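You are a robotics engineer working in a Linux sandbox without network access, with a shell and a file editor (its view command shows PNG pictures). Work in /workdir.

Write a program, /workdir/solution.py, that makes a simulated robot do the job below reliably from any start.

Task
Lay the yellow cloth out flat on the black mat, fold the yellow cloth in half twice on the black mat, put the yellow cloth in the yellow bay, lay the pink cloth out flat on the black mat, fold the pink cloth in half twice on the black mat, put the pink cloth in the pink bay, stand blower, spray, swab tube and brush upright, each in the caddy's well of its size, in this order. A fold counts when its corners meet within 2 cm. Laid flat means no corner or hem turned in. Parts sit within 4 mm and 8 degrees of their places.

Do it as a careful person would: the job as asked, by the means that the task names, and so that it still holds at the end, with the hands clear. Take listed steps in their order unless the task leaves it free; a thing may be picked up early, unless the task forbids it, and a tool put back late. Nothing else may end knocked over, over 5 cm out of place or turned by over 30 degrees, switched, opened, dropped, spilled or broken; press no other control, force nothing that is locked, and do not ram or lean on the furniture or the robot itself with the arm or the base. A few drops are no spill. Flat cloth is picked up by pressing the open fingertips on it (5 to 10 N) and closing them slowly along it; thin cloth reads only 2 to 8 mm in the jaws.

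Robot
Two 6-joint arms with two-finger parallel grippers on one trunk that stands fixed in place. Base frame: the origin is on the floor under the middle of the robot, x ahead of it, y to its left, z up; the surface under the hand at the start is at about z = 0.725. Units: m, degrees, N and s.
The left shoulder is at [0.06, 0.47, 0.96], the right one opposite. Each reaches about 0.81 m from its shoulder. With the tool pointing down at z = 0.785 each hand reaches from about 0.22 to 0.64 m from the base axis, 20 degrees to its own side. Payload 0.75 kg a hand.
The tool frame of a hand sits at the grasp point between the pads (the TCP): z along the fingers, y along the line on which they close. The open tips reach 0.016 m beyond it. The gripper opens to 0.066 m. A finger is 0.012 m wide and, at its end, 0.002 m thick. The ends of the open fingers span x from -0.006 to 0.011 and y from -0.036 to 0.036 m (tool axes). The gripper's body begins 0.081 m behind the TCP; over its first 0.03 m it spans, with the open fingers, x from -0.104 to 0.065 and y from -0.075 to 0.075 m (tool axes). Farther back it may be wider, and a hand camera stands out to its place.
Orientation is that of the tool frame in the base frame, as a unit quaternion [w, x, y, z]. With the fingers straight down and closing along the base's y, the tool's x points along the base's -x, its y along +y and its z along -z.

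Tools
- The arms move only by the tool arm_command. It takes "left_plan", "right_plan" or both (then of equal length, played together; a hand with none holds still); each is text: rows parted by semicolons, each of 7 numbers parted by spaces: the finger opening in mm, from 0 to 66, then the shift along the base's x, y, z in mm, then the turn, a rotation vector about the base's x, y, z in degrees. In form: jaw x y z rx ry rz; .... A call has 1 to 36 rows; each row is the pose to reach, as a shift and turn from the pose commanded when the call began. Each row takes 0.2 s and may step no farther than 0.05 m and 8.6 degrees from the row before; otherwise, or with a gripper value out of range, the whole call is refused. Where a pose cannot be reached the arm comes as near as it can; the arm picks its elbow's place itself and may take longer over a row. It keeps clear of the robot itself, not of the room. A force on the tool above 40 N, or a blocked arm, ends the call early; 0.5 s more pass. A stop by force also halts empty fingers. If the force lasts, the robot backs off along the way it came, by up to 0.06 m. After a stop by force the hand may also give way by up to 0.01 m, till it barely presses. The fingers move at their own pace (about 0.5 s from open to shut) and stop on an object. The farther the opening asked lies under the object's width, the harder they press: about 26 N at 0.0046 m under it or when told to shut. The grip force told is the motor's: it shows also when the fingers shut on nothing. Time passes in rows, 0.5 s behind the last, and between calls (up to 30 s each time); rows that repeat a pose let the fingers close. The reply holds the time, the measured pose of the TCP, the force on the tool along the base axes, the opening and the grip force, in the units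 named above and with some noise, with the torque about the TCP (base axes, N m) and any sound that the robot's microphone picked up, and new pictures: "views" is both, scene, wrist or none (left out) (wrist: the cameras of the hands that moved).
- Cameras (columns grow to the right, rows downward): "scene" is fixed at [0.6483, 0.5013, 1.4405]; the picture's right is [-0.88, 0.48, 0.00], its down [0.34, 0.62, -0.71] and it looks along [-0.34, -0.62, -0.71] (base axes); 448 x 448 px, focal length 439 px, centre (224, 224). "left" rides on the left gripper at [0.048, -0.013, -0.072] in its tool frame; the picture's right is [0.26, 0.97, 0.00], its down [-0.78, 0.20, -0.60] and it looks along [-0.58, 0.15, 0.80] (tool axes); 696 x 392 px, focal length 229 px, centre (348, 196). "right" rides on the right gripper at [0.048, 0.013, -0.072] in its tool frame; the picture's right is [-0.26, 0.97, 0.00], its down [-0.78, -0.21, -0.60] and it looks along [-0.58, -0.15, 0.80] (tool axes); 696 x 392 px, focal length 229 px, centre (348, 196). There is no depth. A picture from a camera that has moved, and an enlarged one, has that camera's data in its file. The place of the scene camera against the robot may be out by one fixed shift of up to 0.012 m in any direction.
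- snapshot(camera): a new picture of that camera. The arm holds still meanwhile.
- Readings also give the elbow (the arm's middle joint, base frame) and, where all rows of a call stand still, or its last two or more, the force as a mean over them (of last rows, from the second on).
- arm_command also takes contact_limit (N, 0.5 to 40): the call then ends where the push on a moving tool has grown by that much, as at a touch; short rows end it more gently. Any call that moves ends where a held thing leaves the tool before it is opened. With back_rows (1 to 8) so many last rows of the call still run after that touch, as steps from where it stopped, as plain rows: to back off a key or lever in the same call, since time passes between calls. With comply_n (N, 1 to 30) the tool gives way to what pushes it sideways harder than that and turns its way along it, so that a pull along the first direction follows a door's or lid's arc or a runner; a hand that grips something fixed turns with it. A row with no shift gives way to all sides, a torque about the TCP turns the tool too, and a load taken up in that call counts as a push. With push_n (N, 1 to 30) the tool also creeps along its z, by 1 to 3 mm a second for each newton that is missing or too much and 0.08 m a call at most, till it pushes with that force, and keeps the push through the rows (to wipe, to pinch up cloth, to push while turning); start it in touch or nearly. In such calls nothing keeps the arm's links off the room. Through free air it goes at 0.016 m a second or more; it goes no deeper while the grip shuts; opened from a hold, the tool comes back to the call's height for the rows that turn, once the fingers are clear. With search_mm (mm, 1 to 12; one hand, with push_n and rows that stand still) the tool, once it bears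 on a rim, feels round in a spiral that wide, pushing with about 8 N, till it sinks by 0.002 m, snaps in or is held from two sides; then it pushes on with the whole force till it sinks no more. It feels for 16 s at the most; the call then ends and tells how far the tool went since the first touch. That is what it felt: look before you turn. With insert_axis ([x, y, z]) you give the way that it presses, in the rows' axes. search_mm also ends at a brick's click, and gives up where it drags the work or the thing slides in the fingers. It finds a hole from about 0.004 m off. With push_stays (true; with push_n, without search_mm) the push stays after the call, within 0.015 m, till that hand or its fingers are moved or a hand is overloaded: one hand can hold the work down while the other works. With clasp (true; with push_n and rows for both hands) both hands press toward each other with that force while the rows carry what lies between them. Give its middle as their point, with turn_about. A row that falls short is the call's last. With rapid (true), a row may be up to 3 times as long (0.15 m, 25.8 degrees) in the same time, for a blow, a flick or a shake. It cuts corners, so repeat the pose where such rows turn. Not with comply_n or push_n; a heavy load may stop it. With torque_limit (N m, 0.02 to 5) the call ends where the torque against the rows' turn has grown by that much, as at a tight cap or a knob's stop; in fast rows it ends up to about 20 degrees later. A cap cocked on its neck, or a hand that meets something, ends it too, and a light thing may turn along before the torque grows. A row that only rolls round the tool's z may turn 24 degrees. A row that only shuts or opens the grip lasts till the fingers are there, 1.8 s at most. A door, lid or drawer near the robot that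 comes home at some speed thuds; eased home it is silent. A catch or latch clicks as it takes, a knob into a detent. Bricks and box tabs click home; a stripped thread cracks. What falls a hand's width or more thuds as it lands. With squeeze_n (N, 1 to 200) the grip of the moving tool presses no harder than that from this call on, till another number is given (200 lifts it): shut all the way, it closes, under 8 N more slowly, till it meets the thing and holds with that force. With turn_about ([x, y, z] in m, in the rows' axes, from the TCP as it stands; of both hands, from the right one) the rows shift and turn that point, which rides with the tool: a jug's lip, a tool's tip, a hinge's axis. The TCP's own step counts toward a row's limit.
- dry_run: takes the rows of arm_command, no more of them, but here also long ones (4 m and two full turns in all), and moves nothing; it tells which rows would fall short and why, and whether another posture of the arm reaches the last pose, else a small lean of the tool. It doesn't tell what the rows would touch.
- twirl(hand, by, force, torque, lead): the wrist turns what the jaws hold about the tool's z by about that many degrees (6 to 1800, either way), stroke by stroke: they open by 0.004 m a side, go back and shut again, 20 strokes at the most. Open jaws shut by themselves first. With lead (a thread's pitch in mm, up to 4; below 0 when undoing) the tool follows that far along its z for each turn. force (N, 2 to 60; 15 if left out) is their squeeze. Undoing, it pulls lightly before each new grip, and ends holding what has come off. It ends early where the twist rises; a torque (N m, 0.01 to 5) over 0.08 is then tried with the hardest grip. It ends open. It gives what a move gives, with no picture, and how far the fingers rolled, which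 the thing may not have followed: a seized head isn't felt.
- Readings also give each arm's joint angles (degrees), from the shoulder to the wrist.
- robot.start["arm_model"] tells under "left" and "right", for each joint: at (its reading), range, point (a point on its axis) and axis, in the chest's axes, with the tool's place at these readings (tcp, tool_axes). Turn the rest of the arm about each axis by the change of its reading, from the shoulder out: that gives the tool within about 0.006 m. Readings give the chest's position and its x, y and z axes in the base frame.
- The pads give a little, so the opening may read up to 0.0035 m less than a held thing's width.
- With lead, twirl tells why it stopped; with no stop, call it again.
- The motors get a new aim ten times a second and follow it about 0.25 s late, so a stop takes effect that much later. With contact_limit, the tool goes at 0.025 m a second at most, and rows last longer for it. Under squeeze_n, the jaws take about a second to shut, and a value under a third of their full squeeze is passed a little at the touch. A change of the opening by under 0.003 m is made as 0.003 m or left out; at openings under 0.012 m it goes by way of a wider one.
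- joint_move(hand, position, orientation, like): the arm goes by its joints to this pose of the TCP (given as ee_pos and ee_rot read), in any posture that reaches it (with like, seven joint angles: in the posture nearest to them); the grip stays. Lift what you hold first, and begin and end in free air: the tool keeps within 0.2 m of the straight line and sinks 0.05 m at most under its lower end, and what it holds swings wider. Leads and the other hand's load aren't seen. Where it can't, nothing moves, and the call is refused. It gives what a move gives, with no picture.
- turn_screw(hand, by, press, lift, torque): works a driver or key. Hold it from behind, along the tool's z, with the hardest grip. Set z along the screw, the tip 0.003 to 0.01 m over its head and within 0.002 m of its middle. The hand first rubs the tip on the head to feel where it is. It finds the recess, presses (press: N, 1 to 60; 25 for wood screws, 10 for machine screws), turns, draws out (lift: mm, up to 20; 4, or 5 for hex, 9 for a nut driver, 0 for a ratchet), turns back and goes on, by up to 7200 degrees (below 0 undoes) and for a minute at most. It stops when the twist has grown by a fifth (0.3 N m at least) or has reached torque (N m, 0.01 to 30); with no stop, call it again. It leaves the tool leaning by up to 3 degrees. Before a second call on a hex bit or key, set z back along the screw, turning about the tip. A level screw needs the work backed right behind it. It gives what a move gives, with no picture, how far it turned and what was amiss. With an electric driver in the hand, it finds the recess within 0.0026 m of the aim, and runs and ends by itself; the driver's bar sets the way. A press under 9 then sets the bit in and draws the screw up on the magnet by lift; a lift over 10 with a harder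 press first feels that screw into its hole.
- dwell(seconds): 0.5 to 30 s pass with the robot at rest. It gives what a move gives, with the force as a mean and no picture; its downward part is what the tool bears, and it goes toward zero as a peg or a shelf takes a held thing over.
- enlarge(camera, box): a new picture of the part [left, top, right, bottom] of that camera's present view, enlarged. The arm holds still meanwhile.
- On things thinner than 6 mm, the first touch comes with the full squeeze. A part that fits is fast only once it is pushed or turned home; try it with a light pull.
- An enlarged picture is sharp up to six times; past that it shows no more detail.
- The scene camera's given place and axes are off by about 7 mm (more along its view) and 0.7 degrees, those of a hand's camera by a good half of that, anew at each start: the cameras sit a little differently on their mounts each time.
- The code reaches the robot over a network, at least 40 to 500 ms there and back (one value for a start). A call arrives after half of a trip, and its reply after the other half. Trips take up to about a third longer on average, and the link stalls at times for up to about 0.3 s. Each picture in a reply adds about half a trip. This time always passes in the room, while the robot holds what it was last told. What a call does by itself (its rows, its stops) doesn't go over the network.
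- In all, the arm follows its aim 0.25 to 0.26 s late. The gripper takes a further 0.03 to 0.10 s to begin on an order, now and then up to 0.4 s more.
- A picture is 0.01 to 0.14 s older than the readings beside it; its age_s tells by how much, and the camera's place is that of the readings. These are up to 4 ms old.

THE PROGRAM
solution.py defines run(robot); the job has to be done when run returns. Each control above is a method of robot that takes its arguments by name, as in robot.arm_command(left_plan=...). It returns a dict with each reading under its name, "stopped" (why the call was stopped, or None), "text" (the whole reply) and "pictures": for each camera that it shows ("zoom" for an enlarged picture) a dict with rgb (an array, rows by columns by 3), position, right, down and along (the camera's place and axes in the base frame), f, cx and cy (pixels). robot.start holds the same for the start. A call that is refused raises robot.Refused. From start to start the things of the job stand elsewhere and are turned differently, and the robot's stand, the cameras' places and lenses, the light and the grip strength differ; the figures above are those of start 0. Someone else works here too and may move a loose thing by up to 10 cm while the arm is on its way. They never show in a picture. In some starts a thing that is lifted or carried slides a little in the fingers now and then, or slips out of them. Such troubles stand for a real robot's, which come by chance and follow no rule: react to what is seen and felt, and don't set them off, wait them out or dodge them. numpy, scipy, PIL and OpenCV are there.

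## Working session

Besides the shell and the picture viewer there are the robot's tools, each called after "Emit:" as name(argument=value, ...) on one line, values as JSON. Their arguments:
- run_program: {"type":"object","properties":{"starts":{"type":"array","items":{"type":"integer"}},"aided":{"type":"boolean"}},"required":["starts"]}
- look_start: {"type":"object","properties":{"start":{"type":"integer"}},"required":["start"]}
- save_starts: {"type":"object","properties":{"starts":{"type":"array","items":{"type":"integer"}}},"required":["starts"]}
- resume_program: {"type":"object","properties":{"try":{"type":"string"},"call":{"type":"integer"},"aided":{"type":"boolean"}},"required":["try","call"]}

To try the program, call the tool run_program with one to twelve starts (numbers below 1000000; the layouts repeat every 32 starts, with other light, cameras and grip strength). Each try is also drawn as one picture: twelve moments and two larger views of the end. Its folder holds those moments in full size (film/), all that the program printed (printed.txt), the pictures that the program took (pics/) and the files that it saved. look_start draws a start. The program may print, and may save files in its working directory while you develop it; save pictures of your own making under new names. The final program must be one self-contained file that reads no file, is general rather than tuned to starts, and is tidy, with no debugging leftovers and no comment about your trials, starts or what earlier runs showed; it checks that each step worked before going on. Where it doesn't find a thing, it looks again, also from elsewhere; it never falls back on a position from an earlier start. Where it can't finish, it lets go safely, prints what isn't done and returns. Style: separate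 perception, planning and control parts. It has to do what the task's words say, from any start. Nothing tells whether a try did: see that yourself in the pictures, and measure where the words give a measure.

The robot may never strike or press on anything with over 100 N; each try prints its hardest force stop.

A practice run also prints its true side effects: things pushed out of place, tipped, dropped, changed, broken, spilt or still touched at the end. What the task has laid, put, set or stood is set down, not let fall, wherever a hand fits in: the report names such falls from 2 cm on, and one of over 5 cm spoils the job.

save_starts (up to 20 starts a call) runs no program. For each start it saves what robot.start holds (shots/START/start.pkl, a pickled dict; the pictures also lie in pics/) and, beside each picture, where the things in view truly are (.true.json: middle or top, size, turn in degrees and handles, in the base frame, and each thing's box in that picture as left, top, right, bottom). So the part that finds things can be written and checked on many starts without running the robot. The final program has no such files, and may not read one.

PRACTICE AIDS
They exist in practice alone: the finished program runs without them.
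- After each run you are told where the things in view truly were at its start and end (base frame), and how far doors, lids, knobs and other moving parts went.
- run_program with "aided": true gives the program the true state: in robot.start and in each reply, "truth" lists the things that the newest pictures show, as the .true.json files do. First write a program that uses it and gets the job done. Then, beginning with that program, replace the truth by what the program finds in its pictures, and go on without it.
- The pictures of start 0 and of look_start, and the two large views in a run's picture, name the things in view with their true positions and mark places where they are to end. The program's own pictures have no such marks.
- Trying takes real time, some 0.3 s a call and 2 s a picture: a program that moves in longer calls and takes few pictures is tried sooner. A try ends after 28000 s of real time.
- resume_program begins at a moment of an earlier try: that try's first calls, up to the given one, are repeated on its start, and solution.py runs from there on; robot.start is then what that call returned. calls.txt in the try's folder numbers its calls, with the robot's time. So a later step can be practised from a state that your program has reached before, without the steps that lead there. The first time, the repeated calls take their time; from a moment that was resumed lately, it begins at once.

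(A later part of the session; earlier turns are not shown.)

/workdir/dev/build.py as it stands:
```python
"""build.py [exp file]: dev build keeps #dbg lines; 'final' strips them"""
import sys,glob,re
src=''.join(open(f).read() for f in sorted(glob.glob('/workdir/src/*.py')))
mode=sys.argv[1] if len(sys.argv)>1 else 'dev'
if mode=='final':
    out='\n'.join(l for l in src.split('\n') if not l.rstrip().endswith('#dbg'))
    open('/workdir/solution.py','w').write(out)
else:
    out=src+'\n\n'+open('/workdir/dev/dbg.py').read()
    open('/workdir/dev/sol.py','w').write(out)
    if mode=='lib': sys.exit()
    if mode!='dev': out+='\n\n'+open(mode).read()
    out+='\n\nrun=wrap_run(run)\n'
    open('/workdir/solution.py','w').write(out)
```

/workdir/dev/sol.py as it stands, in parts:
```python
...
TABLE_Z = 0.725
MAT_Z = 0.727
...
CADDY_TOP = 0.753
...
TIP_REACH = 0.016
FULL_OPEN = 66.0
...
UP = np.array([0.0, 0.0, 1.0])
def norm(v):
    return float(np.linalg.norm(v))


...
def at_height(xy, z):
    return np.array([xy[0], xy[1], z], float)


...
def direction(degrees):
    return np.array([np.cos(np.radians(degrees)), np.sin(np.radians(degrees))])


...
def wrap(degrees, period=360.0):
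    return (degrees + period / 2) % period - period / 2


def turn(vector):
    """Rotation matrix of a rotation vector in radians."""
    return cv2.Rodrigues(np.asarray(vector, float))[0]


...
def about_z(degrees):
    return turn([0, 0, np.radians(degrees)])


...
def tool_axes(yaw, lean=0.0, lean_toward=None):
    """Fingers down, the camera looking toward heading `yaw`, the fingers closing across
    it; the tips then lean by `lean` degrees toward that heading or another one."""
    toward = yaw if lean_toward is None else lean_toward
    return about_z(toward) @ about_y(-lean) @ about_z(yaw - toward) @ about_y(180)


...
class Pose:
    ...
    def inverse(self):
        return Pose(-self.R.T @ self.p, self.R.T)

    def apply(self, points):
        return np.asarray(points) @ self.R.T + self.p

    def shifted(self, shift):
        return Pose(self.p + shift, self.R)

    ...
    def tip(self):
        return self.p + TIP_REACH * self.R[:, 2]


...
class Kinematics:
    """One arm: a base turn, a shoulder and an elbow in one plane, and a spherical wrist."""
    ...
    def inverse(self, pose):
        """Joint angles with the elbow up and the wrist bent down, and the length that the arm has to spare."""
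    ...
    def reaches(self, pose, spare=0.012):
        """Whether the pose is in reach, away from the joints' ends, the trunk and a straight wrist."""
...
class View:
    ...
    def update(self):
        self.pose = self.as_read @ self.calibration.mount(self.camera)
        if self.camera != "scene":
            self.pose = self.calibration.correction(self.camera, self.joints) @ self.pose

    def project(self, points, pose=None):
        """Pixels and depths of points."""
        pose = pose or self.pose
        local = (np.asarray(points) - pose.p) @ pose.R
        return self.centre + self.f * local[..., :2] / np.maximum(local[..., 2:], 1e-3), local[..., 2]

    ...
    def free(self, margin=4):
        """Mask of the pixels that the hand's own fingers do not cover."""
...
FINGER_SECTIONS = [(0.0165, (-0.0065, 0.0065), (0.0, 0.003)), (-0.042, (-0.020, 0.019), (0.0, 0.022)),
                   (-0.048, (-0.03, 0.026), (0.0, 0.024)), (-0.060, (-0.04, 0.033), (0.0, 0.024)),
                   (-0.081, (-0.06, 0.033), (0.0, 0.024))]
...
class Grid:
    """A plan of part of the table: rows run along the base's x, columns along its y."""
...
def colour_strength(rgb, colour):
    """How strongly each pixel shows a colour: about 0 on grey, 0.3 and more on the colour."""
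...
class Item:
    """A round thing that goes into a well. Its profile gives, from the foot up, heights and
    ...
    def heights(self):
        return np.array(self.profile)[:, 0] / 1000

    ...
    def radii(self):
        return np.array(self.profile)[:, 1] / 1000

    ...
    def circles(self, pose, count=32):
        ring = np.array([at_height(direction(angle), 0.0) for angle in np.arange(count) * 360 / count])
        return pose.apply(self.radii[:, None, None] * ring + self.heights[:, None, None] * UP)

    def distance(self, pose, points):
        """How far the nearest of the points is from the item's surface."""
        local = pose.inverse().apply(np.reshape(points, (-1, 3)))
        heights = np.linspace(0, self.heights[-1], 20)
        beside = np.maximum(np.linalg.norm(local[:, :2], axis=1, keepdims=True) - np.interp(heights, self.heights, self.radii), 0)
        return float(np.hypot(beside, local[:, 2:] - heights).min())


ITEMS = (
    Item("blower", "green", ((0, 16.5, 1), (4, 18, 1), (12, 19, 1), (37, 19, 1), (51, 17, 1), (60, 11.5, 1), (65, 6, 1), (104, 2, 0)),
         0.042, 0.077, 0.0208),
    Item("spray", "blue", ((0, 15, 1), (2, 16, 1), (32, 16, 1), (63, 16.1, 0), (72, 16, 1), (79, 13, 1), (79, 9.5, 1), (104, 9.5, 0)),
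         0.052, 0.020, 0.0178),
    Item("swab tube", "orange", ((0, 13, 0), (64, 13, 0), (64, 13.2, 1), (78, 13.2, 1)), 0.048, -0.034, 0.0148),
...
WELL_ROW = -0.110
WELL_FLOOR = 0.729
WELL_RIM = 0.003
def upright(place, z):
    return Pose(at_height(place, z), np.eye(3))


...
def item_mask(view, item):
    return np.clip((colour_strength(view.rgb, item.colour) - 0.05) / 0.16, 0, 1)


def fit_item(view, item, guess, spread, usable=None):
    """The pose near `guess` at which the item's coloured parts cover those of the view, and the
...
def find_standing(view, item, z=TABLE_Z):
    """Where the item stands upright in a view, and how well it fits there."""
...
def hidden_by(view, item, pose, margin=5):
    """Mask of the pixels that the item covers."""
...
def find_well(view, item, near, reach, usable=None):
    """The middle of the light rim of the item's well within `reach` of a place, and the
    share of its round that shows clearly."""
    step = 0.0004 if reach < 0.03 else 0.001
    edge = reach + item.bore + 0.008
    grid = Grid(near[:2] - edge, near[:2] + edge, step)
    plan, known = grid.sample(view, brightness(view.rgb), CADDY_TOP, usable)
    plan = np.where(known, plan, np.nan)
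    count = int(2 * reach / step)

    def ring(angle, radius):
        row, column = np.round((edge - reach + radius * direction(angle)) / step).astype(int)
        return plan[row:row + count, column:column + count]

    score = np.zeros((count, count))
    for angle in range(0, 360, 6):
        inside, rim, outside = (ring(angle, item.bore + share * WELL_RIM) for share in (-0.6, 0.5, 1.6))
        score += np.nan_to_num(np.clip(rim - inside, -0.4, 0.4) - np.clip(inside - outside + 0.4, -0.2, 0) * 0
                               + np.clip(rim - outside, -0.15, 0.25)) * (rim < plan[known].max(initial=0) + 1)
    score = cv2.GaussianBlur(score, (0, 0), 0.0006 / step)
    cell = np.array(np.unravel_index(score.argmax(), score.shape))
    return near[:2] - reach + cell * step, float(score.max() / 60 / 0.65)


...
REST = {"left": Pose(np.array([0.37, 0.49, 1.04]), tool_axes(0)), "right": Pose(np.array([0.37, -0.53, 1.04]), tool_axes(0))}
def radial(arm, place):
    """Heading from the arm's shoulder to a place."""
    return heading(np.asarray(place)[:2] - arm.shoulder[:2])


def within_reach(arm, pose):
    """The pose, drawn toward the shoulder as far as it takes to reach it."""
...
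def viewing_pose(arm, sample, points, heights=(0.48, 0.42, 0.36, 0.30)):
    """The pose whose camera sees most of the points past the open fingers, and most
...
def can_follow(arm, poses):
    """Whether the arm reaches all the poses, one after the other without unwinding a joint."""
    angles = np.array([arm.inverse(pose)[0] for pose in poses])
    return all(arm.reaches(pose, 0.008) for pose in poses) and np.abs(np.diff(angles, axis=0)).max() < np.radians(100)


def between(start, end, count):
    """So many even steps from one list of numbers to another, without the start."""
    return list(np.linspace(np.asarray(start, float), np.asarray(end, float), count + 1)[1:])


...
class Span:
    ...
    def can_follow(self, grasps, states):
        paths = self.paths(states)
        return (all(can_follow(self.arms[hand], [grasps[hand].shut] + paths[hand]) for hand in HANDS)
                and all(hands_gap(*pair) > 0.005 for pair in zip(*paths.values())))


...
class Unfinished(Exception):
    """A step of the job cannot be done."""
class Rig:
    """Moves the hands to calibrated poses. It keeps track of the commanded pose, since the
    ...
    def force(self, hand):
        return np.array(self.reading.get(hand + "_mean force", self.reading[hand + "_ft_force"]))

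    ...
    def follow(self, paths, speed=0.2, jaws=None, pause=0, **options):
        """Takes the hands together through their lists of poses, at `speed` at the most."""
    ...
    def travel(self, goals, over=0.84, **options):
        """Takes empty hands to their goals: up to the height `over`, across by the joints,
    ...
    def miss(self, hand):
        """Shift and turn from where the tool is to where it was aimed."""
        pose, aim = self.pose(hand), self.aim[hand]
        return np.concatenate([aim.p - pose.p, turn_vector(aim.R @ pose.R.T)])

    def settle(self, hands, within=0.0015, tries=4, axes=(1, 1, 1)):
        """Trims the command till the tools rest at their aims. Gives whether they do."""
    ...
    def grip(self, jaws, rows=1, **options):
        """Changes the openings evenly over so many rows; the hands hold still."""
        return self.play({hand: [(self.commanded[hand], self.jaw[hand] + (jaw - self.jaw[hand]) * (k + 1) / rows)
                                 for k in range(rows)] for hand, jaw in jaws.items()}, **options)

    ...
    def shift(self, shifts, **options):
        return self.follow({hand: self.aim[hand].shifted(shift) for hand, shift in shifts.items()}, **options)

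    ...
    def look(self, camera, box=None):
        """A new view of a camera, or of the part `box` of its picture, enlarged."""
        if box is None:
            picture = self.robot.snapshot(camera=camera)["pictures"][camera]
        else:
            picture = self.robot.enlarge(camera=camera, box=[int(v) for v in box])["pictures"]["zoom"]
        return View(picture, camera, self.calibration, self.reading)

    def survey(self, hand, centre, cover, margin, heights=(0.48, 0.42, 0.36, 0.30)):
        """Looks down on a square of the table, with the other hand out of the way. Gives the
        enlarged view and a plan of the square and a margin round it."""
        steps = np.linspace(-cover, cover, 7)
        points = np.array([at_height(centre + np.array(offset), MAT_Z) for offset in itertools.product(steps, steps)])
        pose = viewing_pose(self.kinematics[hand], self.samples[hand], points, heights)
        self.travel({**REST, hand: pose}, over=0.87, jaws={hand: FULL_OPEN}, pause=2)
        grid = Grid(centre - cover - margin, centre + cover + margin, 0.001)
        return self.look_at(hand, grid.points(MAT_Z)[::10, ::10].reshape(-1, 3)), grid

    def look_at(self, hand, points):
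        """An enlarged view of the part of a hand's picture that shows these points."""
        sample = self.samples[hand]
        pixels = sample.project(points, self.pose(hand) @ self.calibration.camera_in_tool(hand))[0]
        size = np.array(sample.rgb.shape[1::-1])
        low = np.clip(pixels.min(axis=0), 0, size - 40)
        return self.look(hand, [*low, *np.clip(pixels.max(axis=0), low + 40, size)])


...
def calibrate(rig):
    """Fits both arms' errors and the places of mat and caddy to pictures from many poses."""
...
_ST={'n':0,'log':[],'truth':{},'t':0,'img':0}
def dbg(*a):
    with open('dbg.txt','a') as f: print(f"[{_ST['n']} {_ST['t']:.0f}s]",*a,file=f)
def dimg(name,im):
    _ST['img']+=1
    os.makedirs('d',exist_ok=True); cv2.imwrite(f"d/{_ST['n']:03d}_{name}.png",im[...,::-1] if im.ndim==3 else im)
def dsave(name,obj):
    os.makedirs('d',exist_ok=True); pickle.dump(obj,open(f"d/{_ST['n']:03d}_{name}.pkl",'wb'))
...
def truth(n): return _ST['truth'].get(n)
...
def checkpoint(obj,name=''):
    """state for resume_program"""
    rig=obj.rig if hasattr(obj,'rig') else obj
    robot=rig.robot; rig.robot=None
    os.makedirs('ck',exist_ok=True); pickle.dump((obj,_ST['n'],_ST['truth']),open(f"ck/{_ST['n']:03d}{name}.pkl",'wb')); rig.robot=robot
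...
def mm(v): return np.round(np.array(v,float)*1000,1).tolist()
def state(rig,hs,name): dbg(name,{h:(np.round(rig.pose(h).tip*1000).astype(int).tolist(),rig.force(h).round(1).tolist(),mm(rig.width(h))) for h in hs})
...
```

View /workdir/view/a.png

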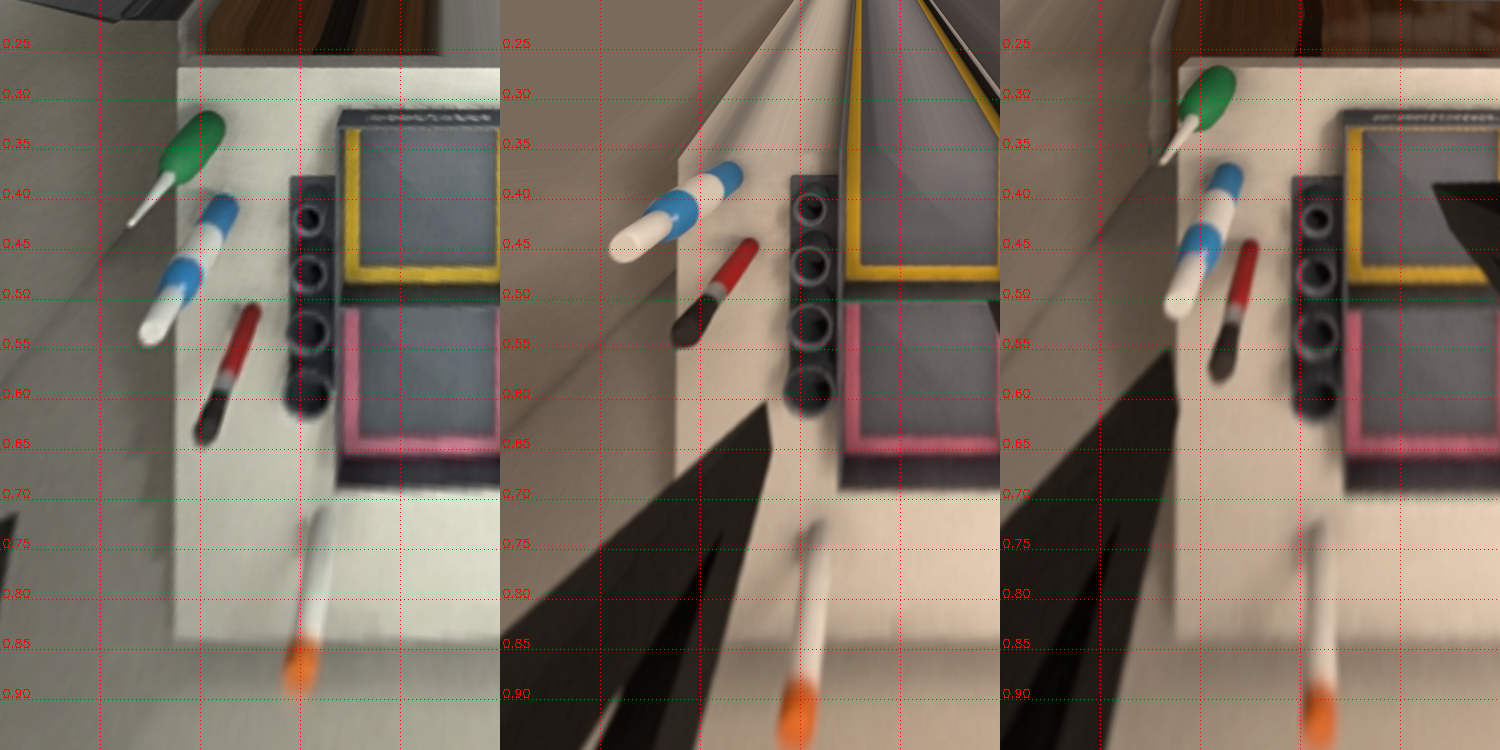

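```bash
cd /workdir && python3 - <<'E'
p='src/b_perception3.py'; s=open(p).read()
s=s.replace('''    return np.clip((colour_strength(view.rgb, item.colour) - 0.05) / 0.16, 0, 1)
''','''    """How surely each pixel shows the item's colour. Dark brown does not pass for orange."""
    lit = view.rgb[..., 0] > (item.colour == "orange") * 0.42 * np.percentile(view.rgb[..., 0], 97)
    return np.clip((colour_strength(view.rgb, item.colour) - 0.09) / 0.16, 0, 1) * lit
''')
s=s.replace('''        score += np.nan_to_num(np.clip(rim - inside, -0.4, 0.4) - np.clip(inside - outside + 0.4, -0.2, 0) * 0
                               + np.clip(rim - outside, -0.15, 0.25)) * (rim < plan[known].max(initial=0) + 1)
''','''        score += np.nan_to_num(np.clip(rim - inside, -0.4, 0.4) + np.clip(rim - outside, -0.15, 0.25))
''')
open(p,'w').write(s)
p='src/d_control.py'; s=open(p).read()
old=s[s.index('    def survey(self'):s.index('    def look_at(self')]
s=s.replace(old,'''    def face(self, hand, centre, cover, heights):
        """Has a hand's camera look down on a square of the table, with the other hand out of the way."""
        steps = np.linspace(-cover, cover, 7)
        points = np.array([at_height(centre + np.array(offset), MAT_Z) for offset in itertools.product(steps, steps)])
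        pose = viewing_pose(self.kinematics[hand], self.samples[hand], points, heights)
        self.travel({**REST, hand: pose}, over=0.87, jaws={hand: FULL_OPEN}, pause=2)

    def survey(self, hand, centre, cover, margin, heights=(0.48, 0.42, 0.36, 0.30)):
        """An enlarged view of a square of the table, and a plan of it with a margin."""
        self.face(hand, centre, cover, heights)
        grid = Grid(centre - cover - margin, centre + cover + margin, 0.001)
        return self.look_at(hand, grid.points(MAT_Z)[::10, ::10].reshape(-1, 3)), grid

''')
open(p,'w').write(s)
E
cat > src/c_planning3.py <<'E'


# --------------------------------------------------------------------------------------
# Planning: the cleaning tools
# --------------------------------------------------------------------------------------
ITEM_TOP = TABLE_Z + max(item.heights[-1] for item in ITEMS)


def hand_surface(opening):
    """Points on the fingers, the underside of the gripper's body and its camera (tool frame)."""
    sections = np.array([(z, *xs, ys[1]) for z, xs, ys in FINGER_SECTIONS])[::-1]
    points = []
    for z in np.arange(TIP_REACH, -0.081, -0.012):
        low, high, thick = (np.interp(z, sections[:, 0], sections[:, k]) for k in (1, 2, 3))
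        points += [(x, side * (opening / 2000 + y), z) for x in np.linspace(low, high, 4) for y in (0, thick) for side in (-1, 1)]
    points += itertools.product(np.linspace(-0.104, 0.065, 10), np.linspace(-0.075, 0.075, 9), (-0.081, -0.11))
    points += itertools.product((0.035, 0.055, 0.075), (-0.012, 0.013, 0.038), (-0.06, -0.075))
    return np.array(points)


def clearance(points, obstacles):
    """How far points keep from the items that stand about, 25 mm at the most."""
    return min([0.025] + [item.distance(pose, points) for item, pose in obstacles.items()])


@dataclass
class Hold:
    """How the hand meets an upright item: the camera's heading, the fingers' lean that way, and their opening."""

    item: Item
    yaw: float
    lean: float
    opening: float

    def at(self, foot):
        """The tool's pose when the item's foot is there."""
        return Pose(foot + (self.item.grip_height + 0.004 * np.sin(np.radians(self.lean))) * UP, tool_axes(self.yaw, self.lean))


def rate_hold(arm, hold, foot, rise, obstacles):
    """The cost of coming down on a place from so much higher, or None where it cannot be done."""
    poses = [hold.at(foot + height * UP) for height in np.linspace(0, rise, 4)]
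    if not all(arm.reaches(pose) for pose in poses):
        return None
    surface = hand_surface(hold.opening)
    gap = clearance([pose.apply(surface) for pose in poses], obstacles)
    twist = abs(wrap(hold.yaw - radial(arm, foot)))
    return None if gap < 0.003 else (hold.lean / 30) ** 2 + (twist / 120) ** 2 + 6 * (max(0.0, 0.018 - gap) / 0.015) ** 2


def best_hold(arm, item, foot, rise, obstacles, leans, openings):
    """The handiest way to hold the item at a place and its cost, or None."""
    best = None
    for lean, twist, opening in itertools.product(leans, sorted(range(-120, 121, 15), key=abs), openings):
        hold = Hold(item, radial(arm, foot) + twist, lean, opening)
        if best is None or (lean / 30) ** 2 + (twist / 120) ** 2 < best[1]:
            cost = rate_hold(arm, hold, foot, rise, obstacles)
            cost = None if cost is None else cost + 0.4 * (opening < openings[0])
            best = (hold, cost) if cost is not None and (best is None or cost < best[1]) else best
    return best


def plan_holds(arm, item, foot, well, obstacles):
    """Holds of the same lean for taking the item up and for setting it in its well, or None."""
    width, found = 2000 * item.radii.max(), []
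    for lean in range(0, 46, 5):
        pick = best_hold(arm, item, foot, 0.075, obstacles, [lean], [min(width + 24, FULL_OPEN), width + 14])
        place = pick and best_hold(arm, item, at_height(well, WELL_FLOOR), 0.075, obstacles, [lean], [width + 10])
        if place:
            found.append((pick[1] + place[1], pick[0], place[0]))
        if found and min(entry[0] for entry in found) < 2 * ((lean + 5) / 30) ** 2:
            break
    return min(found, key=lambda entry: entry[0])[1:] if found else None


def carrying_path(arm, pick, place, start, end, obstacles):
    """Tool poses that take the item from one foot place to over another, as low as is clear."""
    item, turning = pick.item, wrap(place.yaw - radial(arm, end)) - wrap(pick.yaw - radial(arm, start))
    surface, body = hand_surface(2000 * item.radii.max()), item.circles(upright((0, 0), 0.0), 8)
    lowest, found = CADDY_TOP + 0.014, []
    vias = [(start + end) / 2, np.array([start[0], end[1] - 0.045, 0.0]), np.array([end[0], start[1], 0.0]),
            np.array([start[0], end[1] + 0.06, 0.0]), (start + end) / 2 + [0.0, 0.1, 0.0]]
    for height, via in itertools.product((lowest, lowest + 0.03, ITEM_TOP + 0.018), vias):
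        feet = [at_height(foot, height) for foot in [start] + between(start, via, 8) + between(via, end, 8)]
        yaws = [radial(arm, foot) + wrap(pick.yaw - radial(arm, start)) + share * turning
                for foot, share in zip(feet, np.linspace(0, 1, len(feet)))]
        poses = [Hold(item, yaw, pick.lean, 0.0).at(foot) for foot, yaw in zip(feet, yaws)]
        if can_follow(arm, poses):
            gap = clearance(np.concatenate([np.concatenate([pose.apply(surface), (body + foot).reshape(-1, 3)])
                                            for pose, foot in zip(poses[1:-1], feet[1:-1])]), obstacles)
            found.append((gap, poses + [place.at(at_height(end, lowest))]))
            if gap > 0.012:
                break
    return max(found, key=lambda entry: entry[0])[1] if found else None
E
cat > src/e_job3.py <<'E'


# --------------------------------------------------------------------------------------
# The job: the cleaning tools
# --------------------------------------------------------------------------------------
class ItemJob:
    """Stands the tools in their wells with the right hand, going by that hand's camera."""

    HAND = "right"
    SPOTS = [(-0.13, -0.17), (0.03, -0.17), (0.19, -0.14)]
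    FARTHER_SPOTS = [(-0.05, -0.26), (0.12, -0.26), (0.2, 0.02), (0.08, 0.03), (-0.1, 0.03), (-0.1, 0.22), (0.1, 0.22)]

    def __init__(self, rig):
        self.rig, self.arm = rig, rig.kinematics[self.HAND]
        self.standing, self.wells, self.seated = {}, {}, []

    def others(self, item):
        return {other: pose for other, pose in self.standing.items() if other is not item}

    def survey(self, wanted):
        """Finds the items that are not yet in their wells, and those wells."""
        rig, caddy = self.rig, self.rig.calibration.place("caddy")
        loose, items, wells = [item for item in ITEMS if item not in self.seated], {}, {}
        for count, spot in enumerate(self.SPOTS + self.FARTHER_SPOTS):
            if count >= len(self.SPOTS) and wanted in items and wanted in wells:
                break
            rig.face(self.HAND, caddy.apply([*spot, 0.0])[:2], 0.1, (0.3, 0.34))
            view = rig.look(self.HAND)
            dimg("items", view.rgb); dsave("items", (view, dict(_ST["truth"])))  #dbg
            for item in loose:
                pose, fit = find_standing(view, item)
                merit = fit - norm(pose.p[:2] - view.pose.p[:2]) if fit > 0.6 else -1.0
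                if merit > items.get(item, (-1.0,))[0]:
                    items[item] = (merit, pose)
            well, clearness = find_well(view, wanted, caddy.apply([wanted.well_x, WELL_ROW, 0.0]), 0.12)
            if clearness > wells.get(wanted, (0.42,))[0]:
                wells[wanted] = (clearness, well)
        self.standing = {item: self.standing[item] for item in self.seated} | {item: pose for item, (_, pose) in items.items()}
        self.wells.update({item: well for item, (_, well) in wells.items()})
        dbg("survey", {i.name: (round(m, 2), item_error(rig, i, p)) for i, (m, p) in items.items()}, {i.name: (round(c, 2), mm(w - caddy.apply([i.well_x, WELL_ROW, 0.0])[:2])) for i, (c, w) in wells.items()})  #dbg
        return wanted in items and wanted in wells

    def close_view(self, item, pose, *more):
        points = np.concatenate([item.circles(pose, 8).reshape(-1, 3), *more])
        return self.rig.look_at(self.HAND, np.concatenate([points + shift for shift in 0.008 * np.concatenate([np.eye(3), -np.eye(3)])]))

    def reach_for(self, item):
        """Brings the open fingers round the item, looking on the way whether all still stands
        where it stood. Gives the holds for taking it up and setting it down, or None."""
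        rig, hand = self.rig, self.HAND
        for attempt in range(4):
            foot = self.standing[item].p
            holds = plan_holds(self.arm, item, foot, self.wells[item], self.others(item))
            if holds is None:
                raise Unfinished(f"the {item.name} is out of reach")
            dbg("holds", item.name, [(round(h.yaw), h.lean, round(h.opening)) for h in holds])  #dbg
            hover = holds[0].at(foot).shifted(0.075 * UP)
            if rig.travel({hand: hover}, over=ITEM_TOP + 0.025, jaws={hand: holds[0].opening}, pause=2):
                return None
            view, before = rig.look(hand), dict(self.standing)
            dimg("hover", view.rgb)  #dbg
            seen = {other: find_standing(view, other) for other in ITEMS if other not in self.seated}
            self.standing.update({other: pose for other, (pose, fit) in seen.items() if fit > 0.7})
            dbg("hover", {i.name: (round(f, 2), p and item_error(rig, i, p)) for i, (p, f) in seen.items()})  #dbg
            if seen[item][1] <= 0.7:
                return None
            if all(other in before and norm(pose.p - before[other].p) < 0.012 for other, pose in self.standing.items()):
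                break
        else:
            return None
        pose = holds[0].at(self.standing[item].p)
        rig.follow({hand: pose.shifted(0.075 * UP)}, pause=1)
        rig.settle([hand], 0.002, 2)
        if rig.follow({hand: pose}, speed=0.08, pause=1):
            return None
        rig.settle([hand], 0.0015, 3)
        return holds

    def take(self, item, hold):
        """Shuts the fingers on the item. Gives its pose in the tool's frame, or None."""
        rig, hand = self.rig, self.HAND
        for _ in range(2):
            view = self.close_view(item, self.standing[item])
            pose, fit = fit_item(view, item, self.standing[item], [0.01, 0.01, 0, 0, 0, 0])
            off = hold.at(pose.p).p - rig.pose(hand).p
            dimg("round", outlined(view, item, pose)); dbg("round", round(fit, 2), mm(off), item_error(rig, item, pose))  #dbg
            if fit < 0.65 or norm(off) > 0.012:
                return None
            self.standing[item] = pose
            if norm(off[:2]) < 0.0025:
                break
            rig.follow({hand: hold.at(pose.p)}, pause=1)
            rig.settle([hand], 0.0015, 2)
        in_tool, width = rig.pose(hand).inverse() @ pose, 2000 * item.radii.max()
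        rig.grip({hand: width - 8}, rows=5)
        rig.grip({hand: 0.0}, rows=2)
        state(rig, [hand], "shut")  #dbg
        in_tool.p[1] -= in_tool.apply(item.grip_height * UP)[1]
        return in_tool if self.holds(item) else None

    def holds(self, item):
        return abs(self.rig.width(self.HAND) - 2 * item.radii.max() + 0.002) < 0.007

    def align(self, item, in_tool):
        """Sets the held item upright just over its well, as seen. Gives its pose in the tool's
        frame and the well's place, or None."""
        rig, hand, well = self.rig, self.HAND, self.wells[item]
        for attempt in range(5):
            guess = rig.pose(hand) @ in_tool
            rim = item.circles(upright(well, CADDY_TOP), 8)[1] * 1.0
            view = self.close_view(item, guess, rim)
            pose, fit = fit_item(view, item, guess, [0.002, 0.002, 0.005, 0.06, 0.06, 0])
            found, clearness = find_well(view, item, well, 0.015, view.free() & ~hidden_by(view, item, pose))
            dimg("over", outlined(view, item, pose, found)); dsave("over", (view, guess, well, dict(_ST["truth"])))  #dbg
            dbg("over", "fit %.2f clear %.2f" % (fit, clearness), "slid", mm(pose.p - guess.p), "tilt", np.round(57.3 * pose.R[:2, 2], 1), "well", mm(found - well), "off", mm(pose.p - at_height(found, CADDY_TOP)), item_error(rig, item, pose, found))  #dbg
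            if fit < 0.6 or clearness < 0.15:
                return None
            in_tool, well = rig.pose(hand).inverse() @ pose, found
            if norm(pose.p[:2] - well) < 0.0008 and norm(pose.R[:2, 2]) < 0.035 and pose.p[2] < CADDY_TOP + 0.009:
                break
            righted = Pose(at_height(well, CADDY_TOP + 0.005), turn(np.cross(pose.R[:, 2], UP)) @ pose.R)
            rig.follow({hand: righted @ in_tool.inverse()}, speed=0.05, pause=1)
            rig.settle([hand], 0.0006, 4)
        return in_tool, well

    def lower(self, item, in_tool):
        """Lowers the aligned item into its well. Gives whether it went in."""
        rig, hand = self.rig, self.HAND
        foot = (rig.pose(hand) @ in_tool).p[2]
        depth = min(foot - WELL_FLOOR, rig.pose(hand).tip[2] - CADDY_TOP - 0.003)
        for step in (foot - CADDY_TOP + 0.008, depth - (foot - CADDY_TOP + 0.008)):
            stop = rig.shift({hand: -step * UP}, speed=0.03, pause=2)
            dbg("lower", mm(step), "miss", mm(rig.miss(hand)[:3]), rig.force(hand).round(1), mm(rig.width(hand)))  #dbg
            if stop or rig.miss(hand)[2] < -0.005:
                return False
        return True

    def release(self, hold):
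        rig, hand = self.rig, self.HAND
        rig.grip({hand: 1000 * rig.width(hand)})
        rig.grip({hand: hold.opening}, rows=3)
        rig.follow({hand: within_reach(self.arm, rig.aim[hand].shifted(0.075 * UP))}, speed=0.08, pause=1)

    def is_seated(self, item, well):
        view = self.close_view(item, upright(well, WELL_FLOOR))
        sunk = Item(item.name, item.colour, ((0, item.bore * 1000, 0), (24, item.bore * 1000 + 3, 0)), 0, 0, 0)
        pose, fit = fit_item(view, item, upright(well, WELL_FLOOR), [0.004, 0.004, 0.01, 0.05, 0.05, 0])
        dimg("seated", outlined(view, item, pose)); dsave("seated", (view, well, dict(_ST["truth"])))  #dbg
        dbg("seated", round(fit, 2), mm(pose.p - at_height(well, WELL_FLOOR)), np.round(57.3 * pose.R[:2, 2], 1), item_truth(item))  #dbg
        return True

    def stand(self, item):
        rig, hand = self.rig, self.HAND
        for _ in range(4):
            if not self.survey(item):
                continue
            holds = self.reach_for(item)
            in_tool = holds and self.take(item, holds[0])
            if not in_tool:
                dbg("NOT TAKEN")  #dbg
                self.release(Hold(item, 0, 0, rig.jaw[hand] or FULL_OPEN))
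                continue
            path = carrying_path(self.arm, *holds, self.standing[item].p, at_height(self.wells[item], 0.0), self.others(item))
            rig.follow({hand: path[:1]}, speed=0.08)
            stop = rig.follow({hand: path[1:]}, speed=0.12, pause=2)
            state(rig, [hand], "carried %s at %.3f" % (stop, path[0].p[2] - item.grip_height))  #dbg
            aligned = not stop and self.holds(item) and self.align(item, in_tool)
            if not aligned:
                raise Unfinished("align")
            if not self.lower(item, aligned[0]):
                raise Unfinished("lower")
            self.release(holds[1])
            if self.is_seated(item, aligned[1]):
                self.seated.append(item)
                self.standing[item] = upright(aligned[1], WELL_FLOOR)
                return
        raise Unfinished(f"the {item.name} could not be stood in its well")
E
cat >> dev/dbg.py <<'E'
ITEM_NAMES={'blower':'air blower','spray':'screen spray','swab tube':'swab tube','brush':'dusting brush'}
def item_truth(item):
    t=truth(ITEM_NAMES[item.name]); c=truth('cleaning caddy')
    if not t or not c: return None
    a=c['yaw']+90; d=about_z(-a)@(np.array(t['centre'])-c['centre'])+[-item.well_x,-0.026-WELL_ROW,0]
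    return 'true',mm(d[:2]),'foot',mm(t['foot_top_z'][0]),'tilt',t['tilt']
def item_error(rig,item,pose,well=None):
    t=truth(ITEM_NAMES[item.name]); c=truth('cleaning caddy')
    if not t or not c: return None
    if well is not None: return item_truth(item)
    C=rig.calibration.place('caddy'); p=C.apply(about_z(-c['yaw']-90)@(np.array(t['centre'])-c['centre'])+[0,-0.026,0])
    return np.round(1000*(pose.p-p)[:2]).astype(int).tolist()
def outlined(view,item,pose,well=None):
    im=np.clip(view.rgb*1.4,0,255).astype(np.uint8).copy()
    for c in view.project(item.circles(pose))[0]:
        for p in c: cv2.circle(im,tuple(int(round(v)) for v in np.clip(p,-1e4,1e4)),1,(255,255,0),-1)
    if well is not None:
        for r in (item.bore,item.bore+WELL_RIM):
            for a in range(0,360,10): cv2.circle(im,tuple(int(round(v)) for v in view.project(at_height(well+r*direction(a),CADDY_TOP))[0]),1,(255,0,255),-1)
    return im
E
cat > dev/x23.py <<'E'
def run(robot):
    rig=Rig(robot); calibrate(rig); job=ItemJob(rig)
    try:
        for item in ITEMS: checkpoint(job,item.colour); job.stand(item)
    except Unfinished as e: dbg('UNFINISHED',e)
E
python3 dev/build.py dev/x23.py; cat > dev/t9.py <<'E'
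import sys,pickle,glob,json; sys.path.insert(0,'/workdir/dev')
from sol import *
st=pickle.load(open('shots/0/start.pkl','rb')); arm=Kinematics(st['arm_model']['right'],np.array(st['chest position']))
for s in range(32):
    T={t['name']:t for f in glob.glob(f'shots/{s}/pics/*.true.json') for t in json.load(open(f))['things']}
    if not all(n in T for n in ITEM_NAMES.values()) or 'black mat' not in T: print(s,'?'); continue
    c=np.array(T['black mat']['top'][:2])+[0.03,-0.27]; S={i:upright(T[ITEM_NAMES[i.name]]['centre'],TABLE_Z) for i in ITEMS}; out=[]; t=time.time()
    for it in ITEMS:
        w=c+[it.well_x,WELL_ROW]; O={k:v for k,v in S.items() if k is not it}; h=plan_holds(arm,it,S[it].p,w,O)
        if h:
            p=carrying_path(arm,*h,S[it].p,at_height(w,0),O)
            g=[clearance(x.at(f).apply(hand_surface(x.opening)),O) for x,f in zip(h,(S[it].p,at_height(w,WELL_FLOOR)))]
            out.append('%4d/%4d l%2d o%d g%2d/%2d h%s'%(h[0].yaw,h[1].yaw,h[0].lean,h[0].opening,1000*g[0],1000*g[1],p and '%.3f'%(p[0].p[2]-it.grip_height)))
        else: out.append('NONE')
        S[it]=upright(w,WELL_FLOOR)
    print(s,' | '.join(out),'%.1fs'%(time.time()-t))
E
python3 dev/t9.py
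```

```text
0  -18/  13 l 0 o62 g19/17 h0.767 |  -18/  -1 l 0 o56 g25/25 h0.767 |   21/  -1 l 5 o50 g15/18 h0.847 |  -13/  -1 l 0 o44 g19/20 h0.767 0.4s
1   -8/  -1 l 0 o62 g19/20 h0.767 |  -16/ -31 l 5 o56 g25/18 h0.767 |    0/  28 l25 o50 g25/18 h0.849 |   65/  -1 l10 o44 g17/25 h0.768 0.7s
2  -25/  -1 l 0 o62 g19/25 h0.767 |  -17/  -1 l 0 o56 g25/25 h0.767 |    0/ -31 l25 o50 g25/17 h0.849 |  -56/  -1 l 0 o44 g18/20 h0.767 0.4s
3  -21/  13 l 0 o62 g25/17 h0.767 |    6/  -1 l 0 o56 g17/25 h0.767 |  -16/  -1 l 5 o50 g25/18 h0.767 |   -7/  -1 l10 o44 g25/25 h0.768 0.2s
4  -20/ -31 l 5 o62 g25/20 h0.767 |  -16/  -1 l 0 o56 g25/25 h0.767 |  -12/  -1 l 5 o50 g18/18 h0.767 |   21/  -1 l 0 o44 g15/20 h0.767 0.4s
5  -18/  -1 l 0 o62 g25/25 h0.767 |   -7/  -1 l15 o56 g25/25 h0.848 |  -17/  -1 l 5 o50 g25/18 h0.767 |  -11/  -1 l 0 o44 g21/20 h0.767 0.3s
6  -11/  -1 l 0 o62 g14/25 h0.767 |   -6/  -1 l 0 o56 g20/25 h0.767 |  -28/  -1 l 5 o50 g25/18 h0.767 |  -15/  -1 l 0 o44 g25/20 h0.767 0.4s
7  -23/  -1 l 0 o62 g19/25 h0.767 |  -17/  -1 l 0 o56 g25/25 h0.767 |  -13/  -1 l 5 o50 g20/18 h0.767 |  -13/  -2 l 0 o44 g24/19 h0.767 0.2s
8  -18/  -1 l 0 o62 g19/25 h0.767 |  -15/  -1 l 0 o56 g25/25 h0.767 |  -13/  -1 l 5 o50 g24/18 h0.767 |  -10/  -1 l 0 o44 g18/20 h0.767 0.2s
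9   44/  -1 l 0 o62 g19/25 h0.767 |  -19/  -1 l 0 o56 g25/20 h0.767 |   -4/  -1 l15 o50 g25/25 h0.798 |  -10/  -1 l 0 o34 g18/20 h0.767 0.7s
10  -19/ -46 l 5 o62 g25/21 h0.767 |  -11/  -1 l 0 o56 g25/25 h0.767 |   18/  -1 l 5 o50 g24/18 h0.767 |    6/  -1 l 0 o34 g15/20 h0.767 0.5s
11   -9/  -1 l 0 o62 g25/25 h0.767 |  -15/  -1 l 0 o56 g18/25 h0.767 |  -21/  -1 l 5 o50 g25/18 h0.767 |  -14/  -1 l 0 o44 g23/20 h0.767 0.1s
12  -19/  -1 l 0 o62 g25/23 h0.767 |   -9/  -1 l10 o56 g20/17 h0.848 |    3/ -31 l15 o50 g17/19 h0.848 |  -55/  -1 l 0 o44 g14/20 h0.767 0.8s
13  -20/  28 l 0 o62 g21/20 h0.767 |   12/ -16 l 5 o56 g18/22 h0.847 |   17/  -1 l 5 o50 g20/18 h0.767 |   80/  -2 l10 o44 g15/25 h0.768 0.9s
14  -24/  -6 l 0 o62 g19/23 h0.767 |  -11/  -7 l 5 o56 g19/25 h0.797 |  -20/   6 l 5 o50 g25/16 h0.767 |  -18/ -10 l 0 o44 g18/17 h0.767 0.3s
15  -18/  28 l 0 o62 g19/17 h0.767 |  -13/  -1 l 0 o56 g25/23 h0.767 |   -8/  -1 l15 o50 g25/25 h0.848 |   35/  -1 l10 o44 g19/25 h0.768 0.4s
16  -54/  13 l 5 o62 g22/22 h0.767 |  -20/ -31 l10 o56 g25/18 h0.768 |    0/  -1 l 5 o50 g23/18 h0.767 |   66/  -1 l10 o44 g15/25 h0.768 0.4s
17  -39/  -1 l 5 o62 g16/25 h0.767 |  -22/  -1 l 0 o56 g23/25 h0.767 |    2/  -1 l 5 o50 g22/18 h0.767 |  -17/  -1 l 0 o44 g25/20 h0.767 0.2s
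18  -40/  -7 l 0 o62 g25/25 h0.767 |  -24/  -8 l 0 o56 g25/20 h0.767 |   -8/   4 l 5 o50 g25/16 h0.847 |  -19/   3 l 0 o44 g18/19 h0.767 0.3s
19   57/ -16 l 0 o62 g17/18 h0.847 |  -19/  -1 l 0 o56 g25/18 h0.767 |   -9/  -1 l10 o50 g25/23 h0.848 |    5/  -1 l 0 o34 g17/20 h0.767 0.6s
20   50/  -1 l 0 o62 g19/25 h0.767 |  -15/  -1 l 0 o56 g25/25 h0.767 |  -21/  -1 l 5 o50 g25/18 h0.767 |   -9/  -1 l 0 o44 g18/20 h0.767 0.2s
21  -11/  -7 l 0 o62 g19/23 h0.767 |  -20/  -8 l 0 o56 g25/20 h0.767 |  -32/   4 l 5 o50 g25/16 h0.767 |  -16/   3 l 0 o44 g18/19 h0.767 0.2s
22  -16/  -1 l 0 o62 g25/23 h0.767 |   -9/  -1 l 0 o56 g25/17 h0.847 |    0/  -1 l 5 o50 g23/18 h0.767 |   49/  -1 l10 o44 g17/25 h0.768 0.3s
23  -18/  -1 l 0 o62 g19/24 h0.767 |  -17/  -1 l 0 o56 g25/25 h0.767 |  -17/  -1 l 5 o50 g25/18 h0.767 |  -10/  -1 l 0 o44 g18/20 h0.767 0.1s
24   -3/ -16 l30 o62 g25/22 h0.769 |  -13/  -1 l 0 o56 g25/25 h0.767 |  -25/  -1 l 5 o50 g25/18 h0.767 |    5/  -1 l 0 o44 g18/20 h0.767 0.2s
25  -39/  -7 l 0 o62 g21/19 h0.767 |  -30/  -8 l 0 o56 g25/20 h0.767 |  -37/   4 l 5 o50 g16/16 h0.767 |  -16/   3 l 0 o44 g17/19 h0.767 0.2s
26   -8/  -1 l 0 o62 g23/25 h0.767 |    2/  -1 l 5 o56 g25/25 h0.797 |  -25/  -1 l 5 o50 g25/18 h0.767 |  -20/  -2 l 0 o44 g25/19 h0.767 0.2s
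27  -13/ -16 l 0 o62 g25/19 h0.767 |   -7/  -1 l 0 o56 g17/25 h0.797 |  -18/  -1 l 5 o50 g25/18 h0.767 |  -13/  -1 l 0 o44 g20/20 h0.767 0.2s
28  -17/  -1 l 0 o62 g19/19 h0.767 |  -14/  -1 l 0 o56 g25/25 h0.767 |   -8/  -1 l 5 o50 g17/18 h0.767 |   -7/  -1 l 5 o44 g25/24 h0.767 0.1s
29 ?
30  -13/ -31 l 5 o62 g19/21 h0.767 |  -16/  -1 l 0 o56 g25/25 h0.767 |  -11/  -1 l 5 o50 g15/18 h0.797 |   21/  -1 l 0 o44 g16/20 h0.767 0.3s
31  -29/ -31 l 0 o62 g18/17 h0.767 |  -17/  -1 l 0 o56 g25/25 h0.767 |  -20/ -16 l20 o50 g19/24 h0.848 |  -97/  -1 l 0 o44 g18/20 h0.767 0.6s
```

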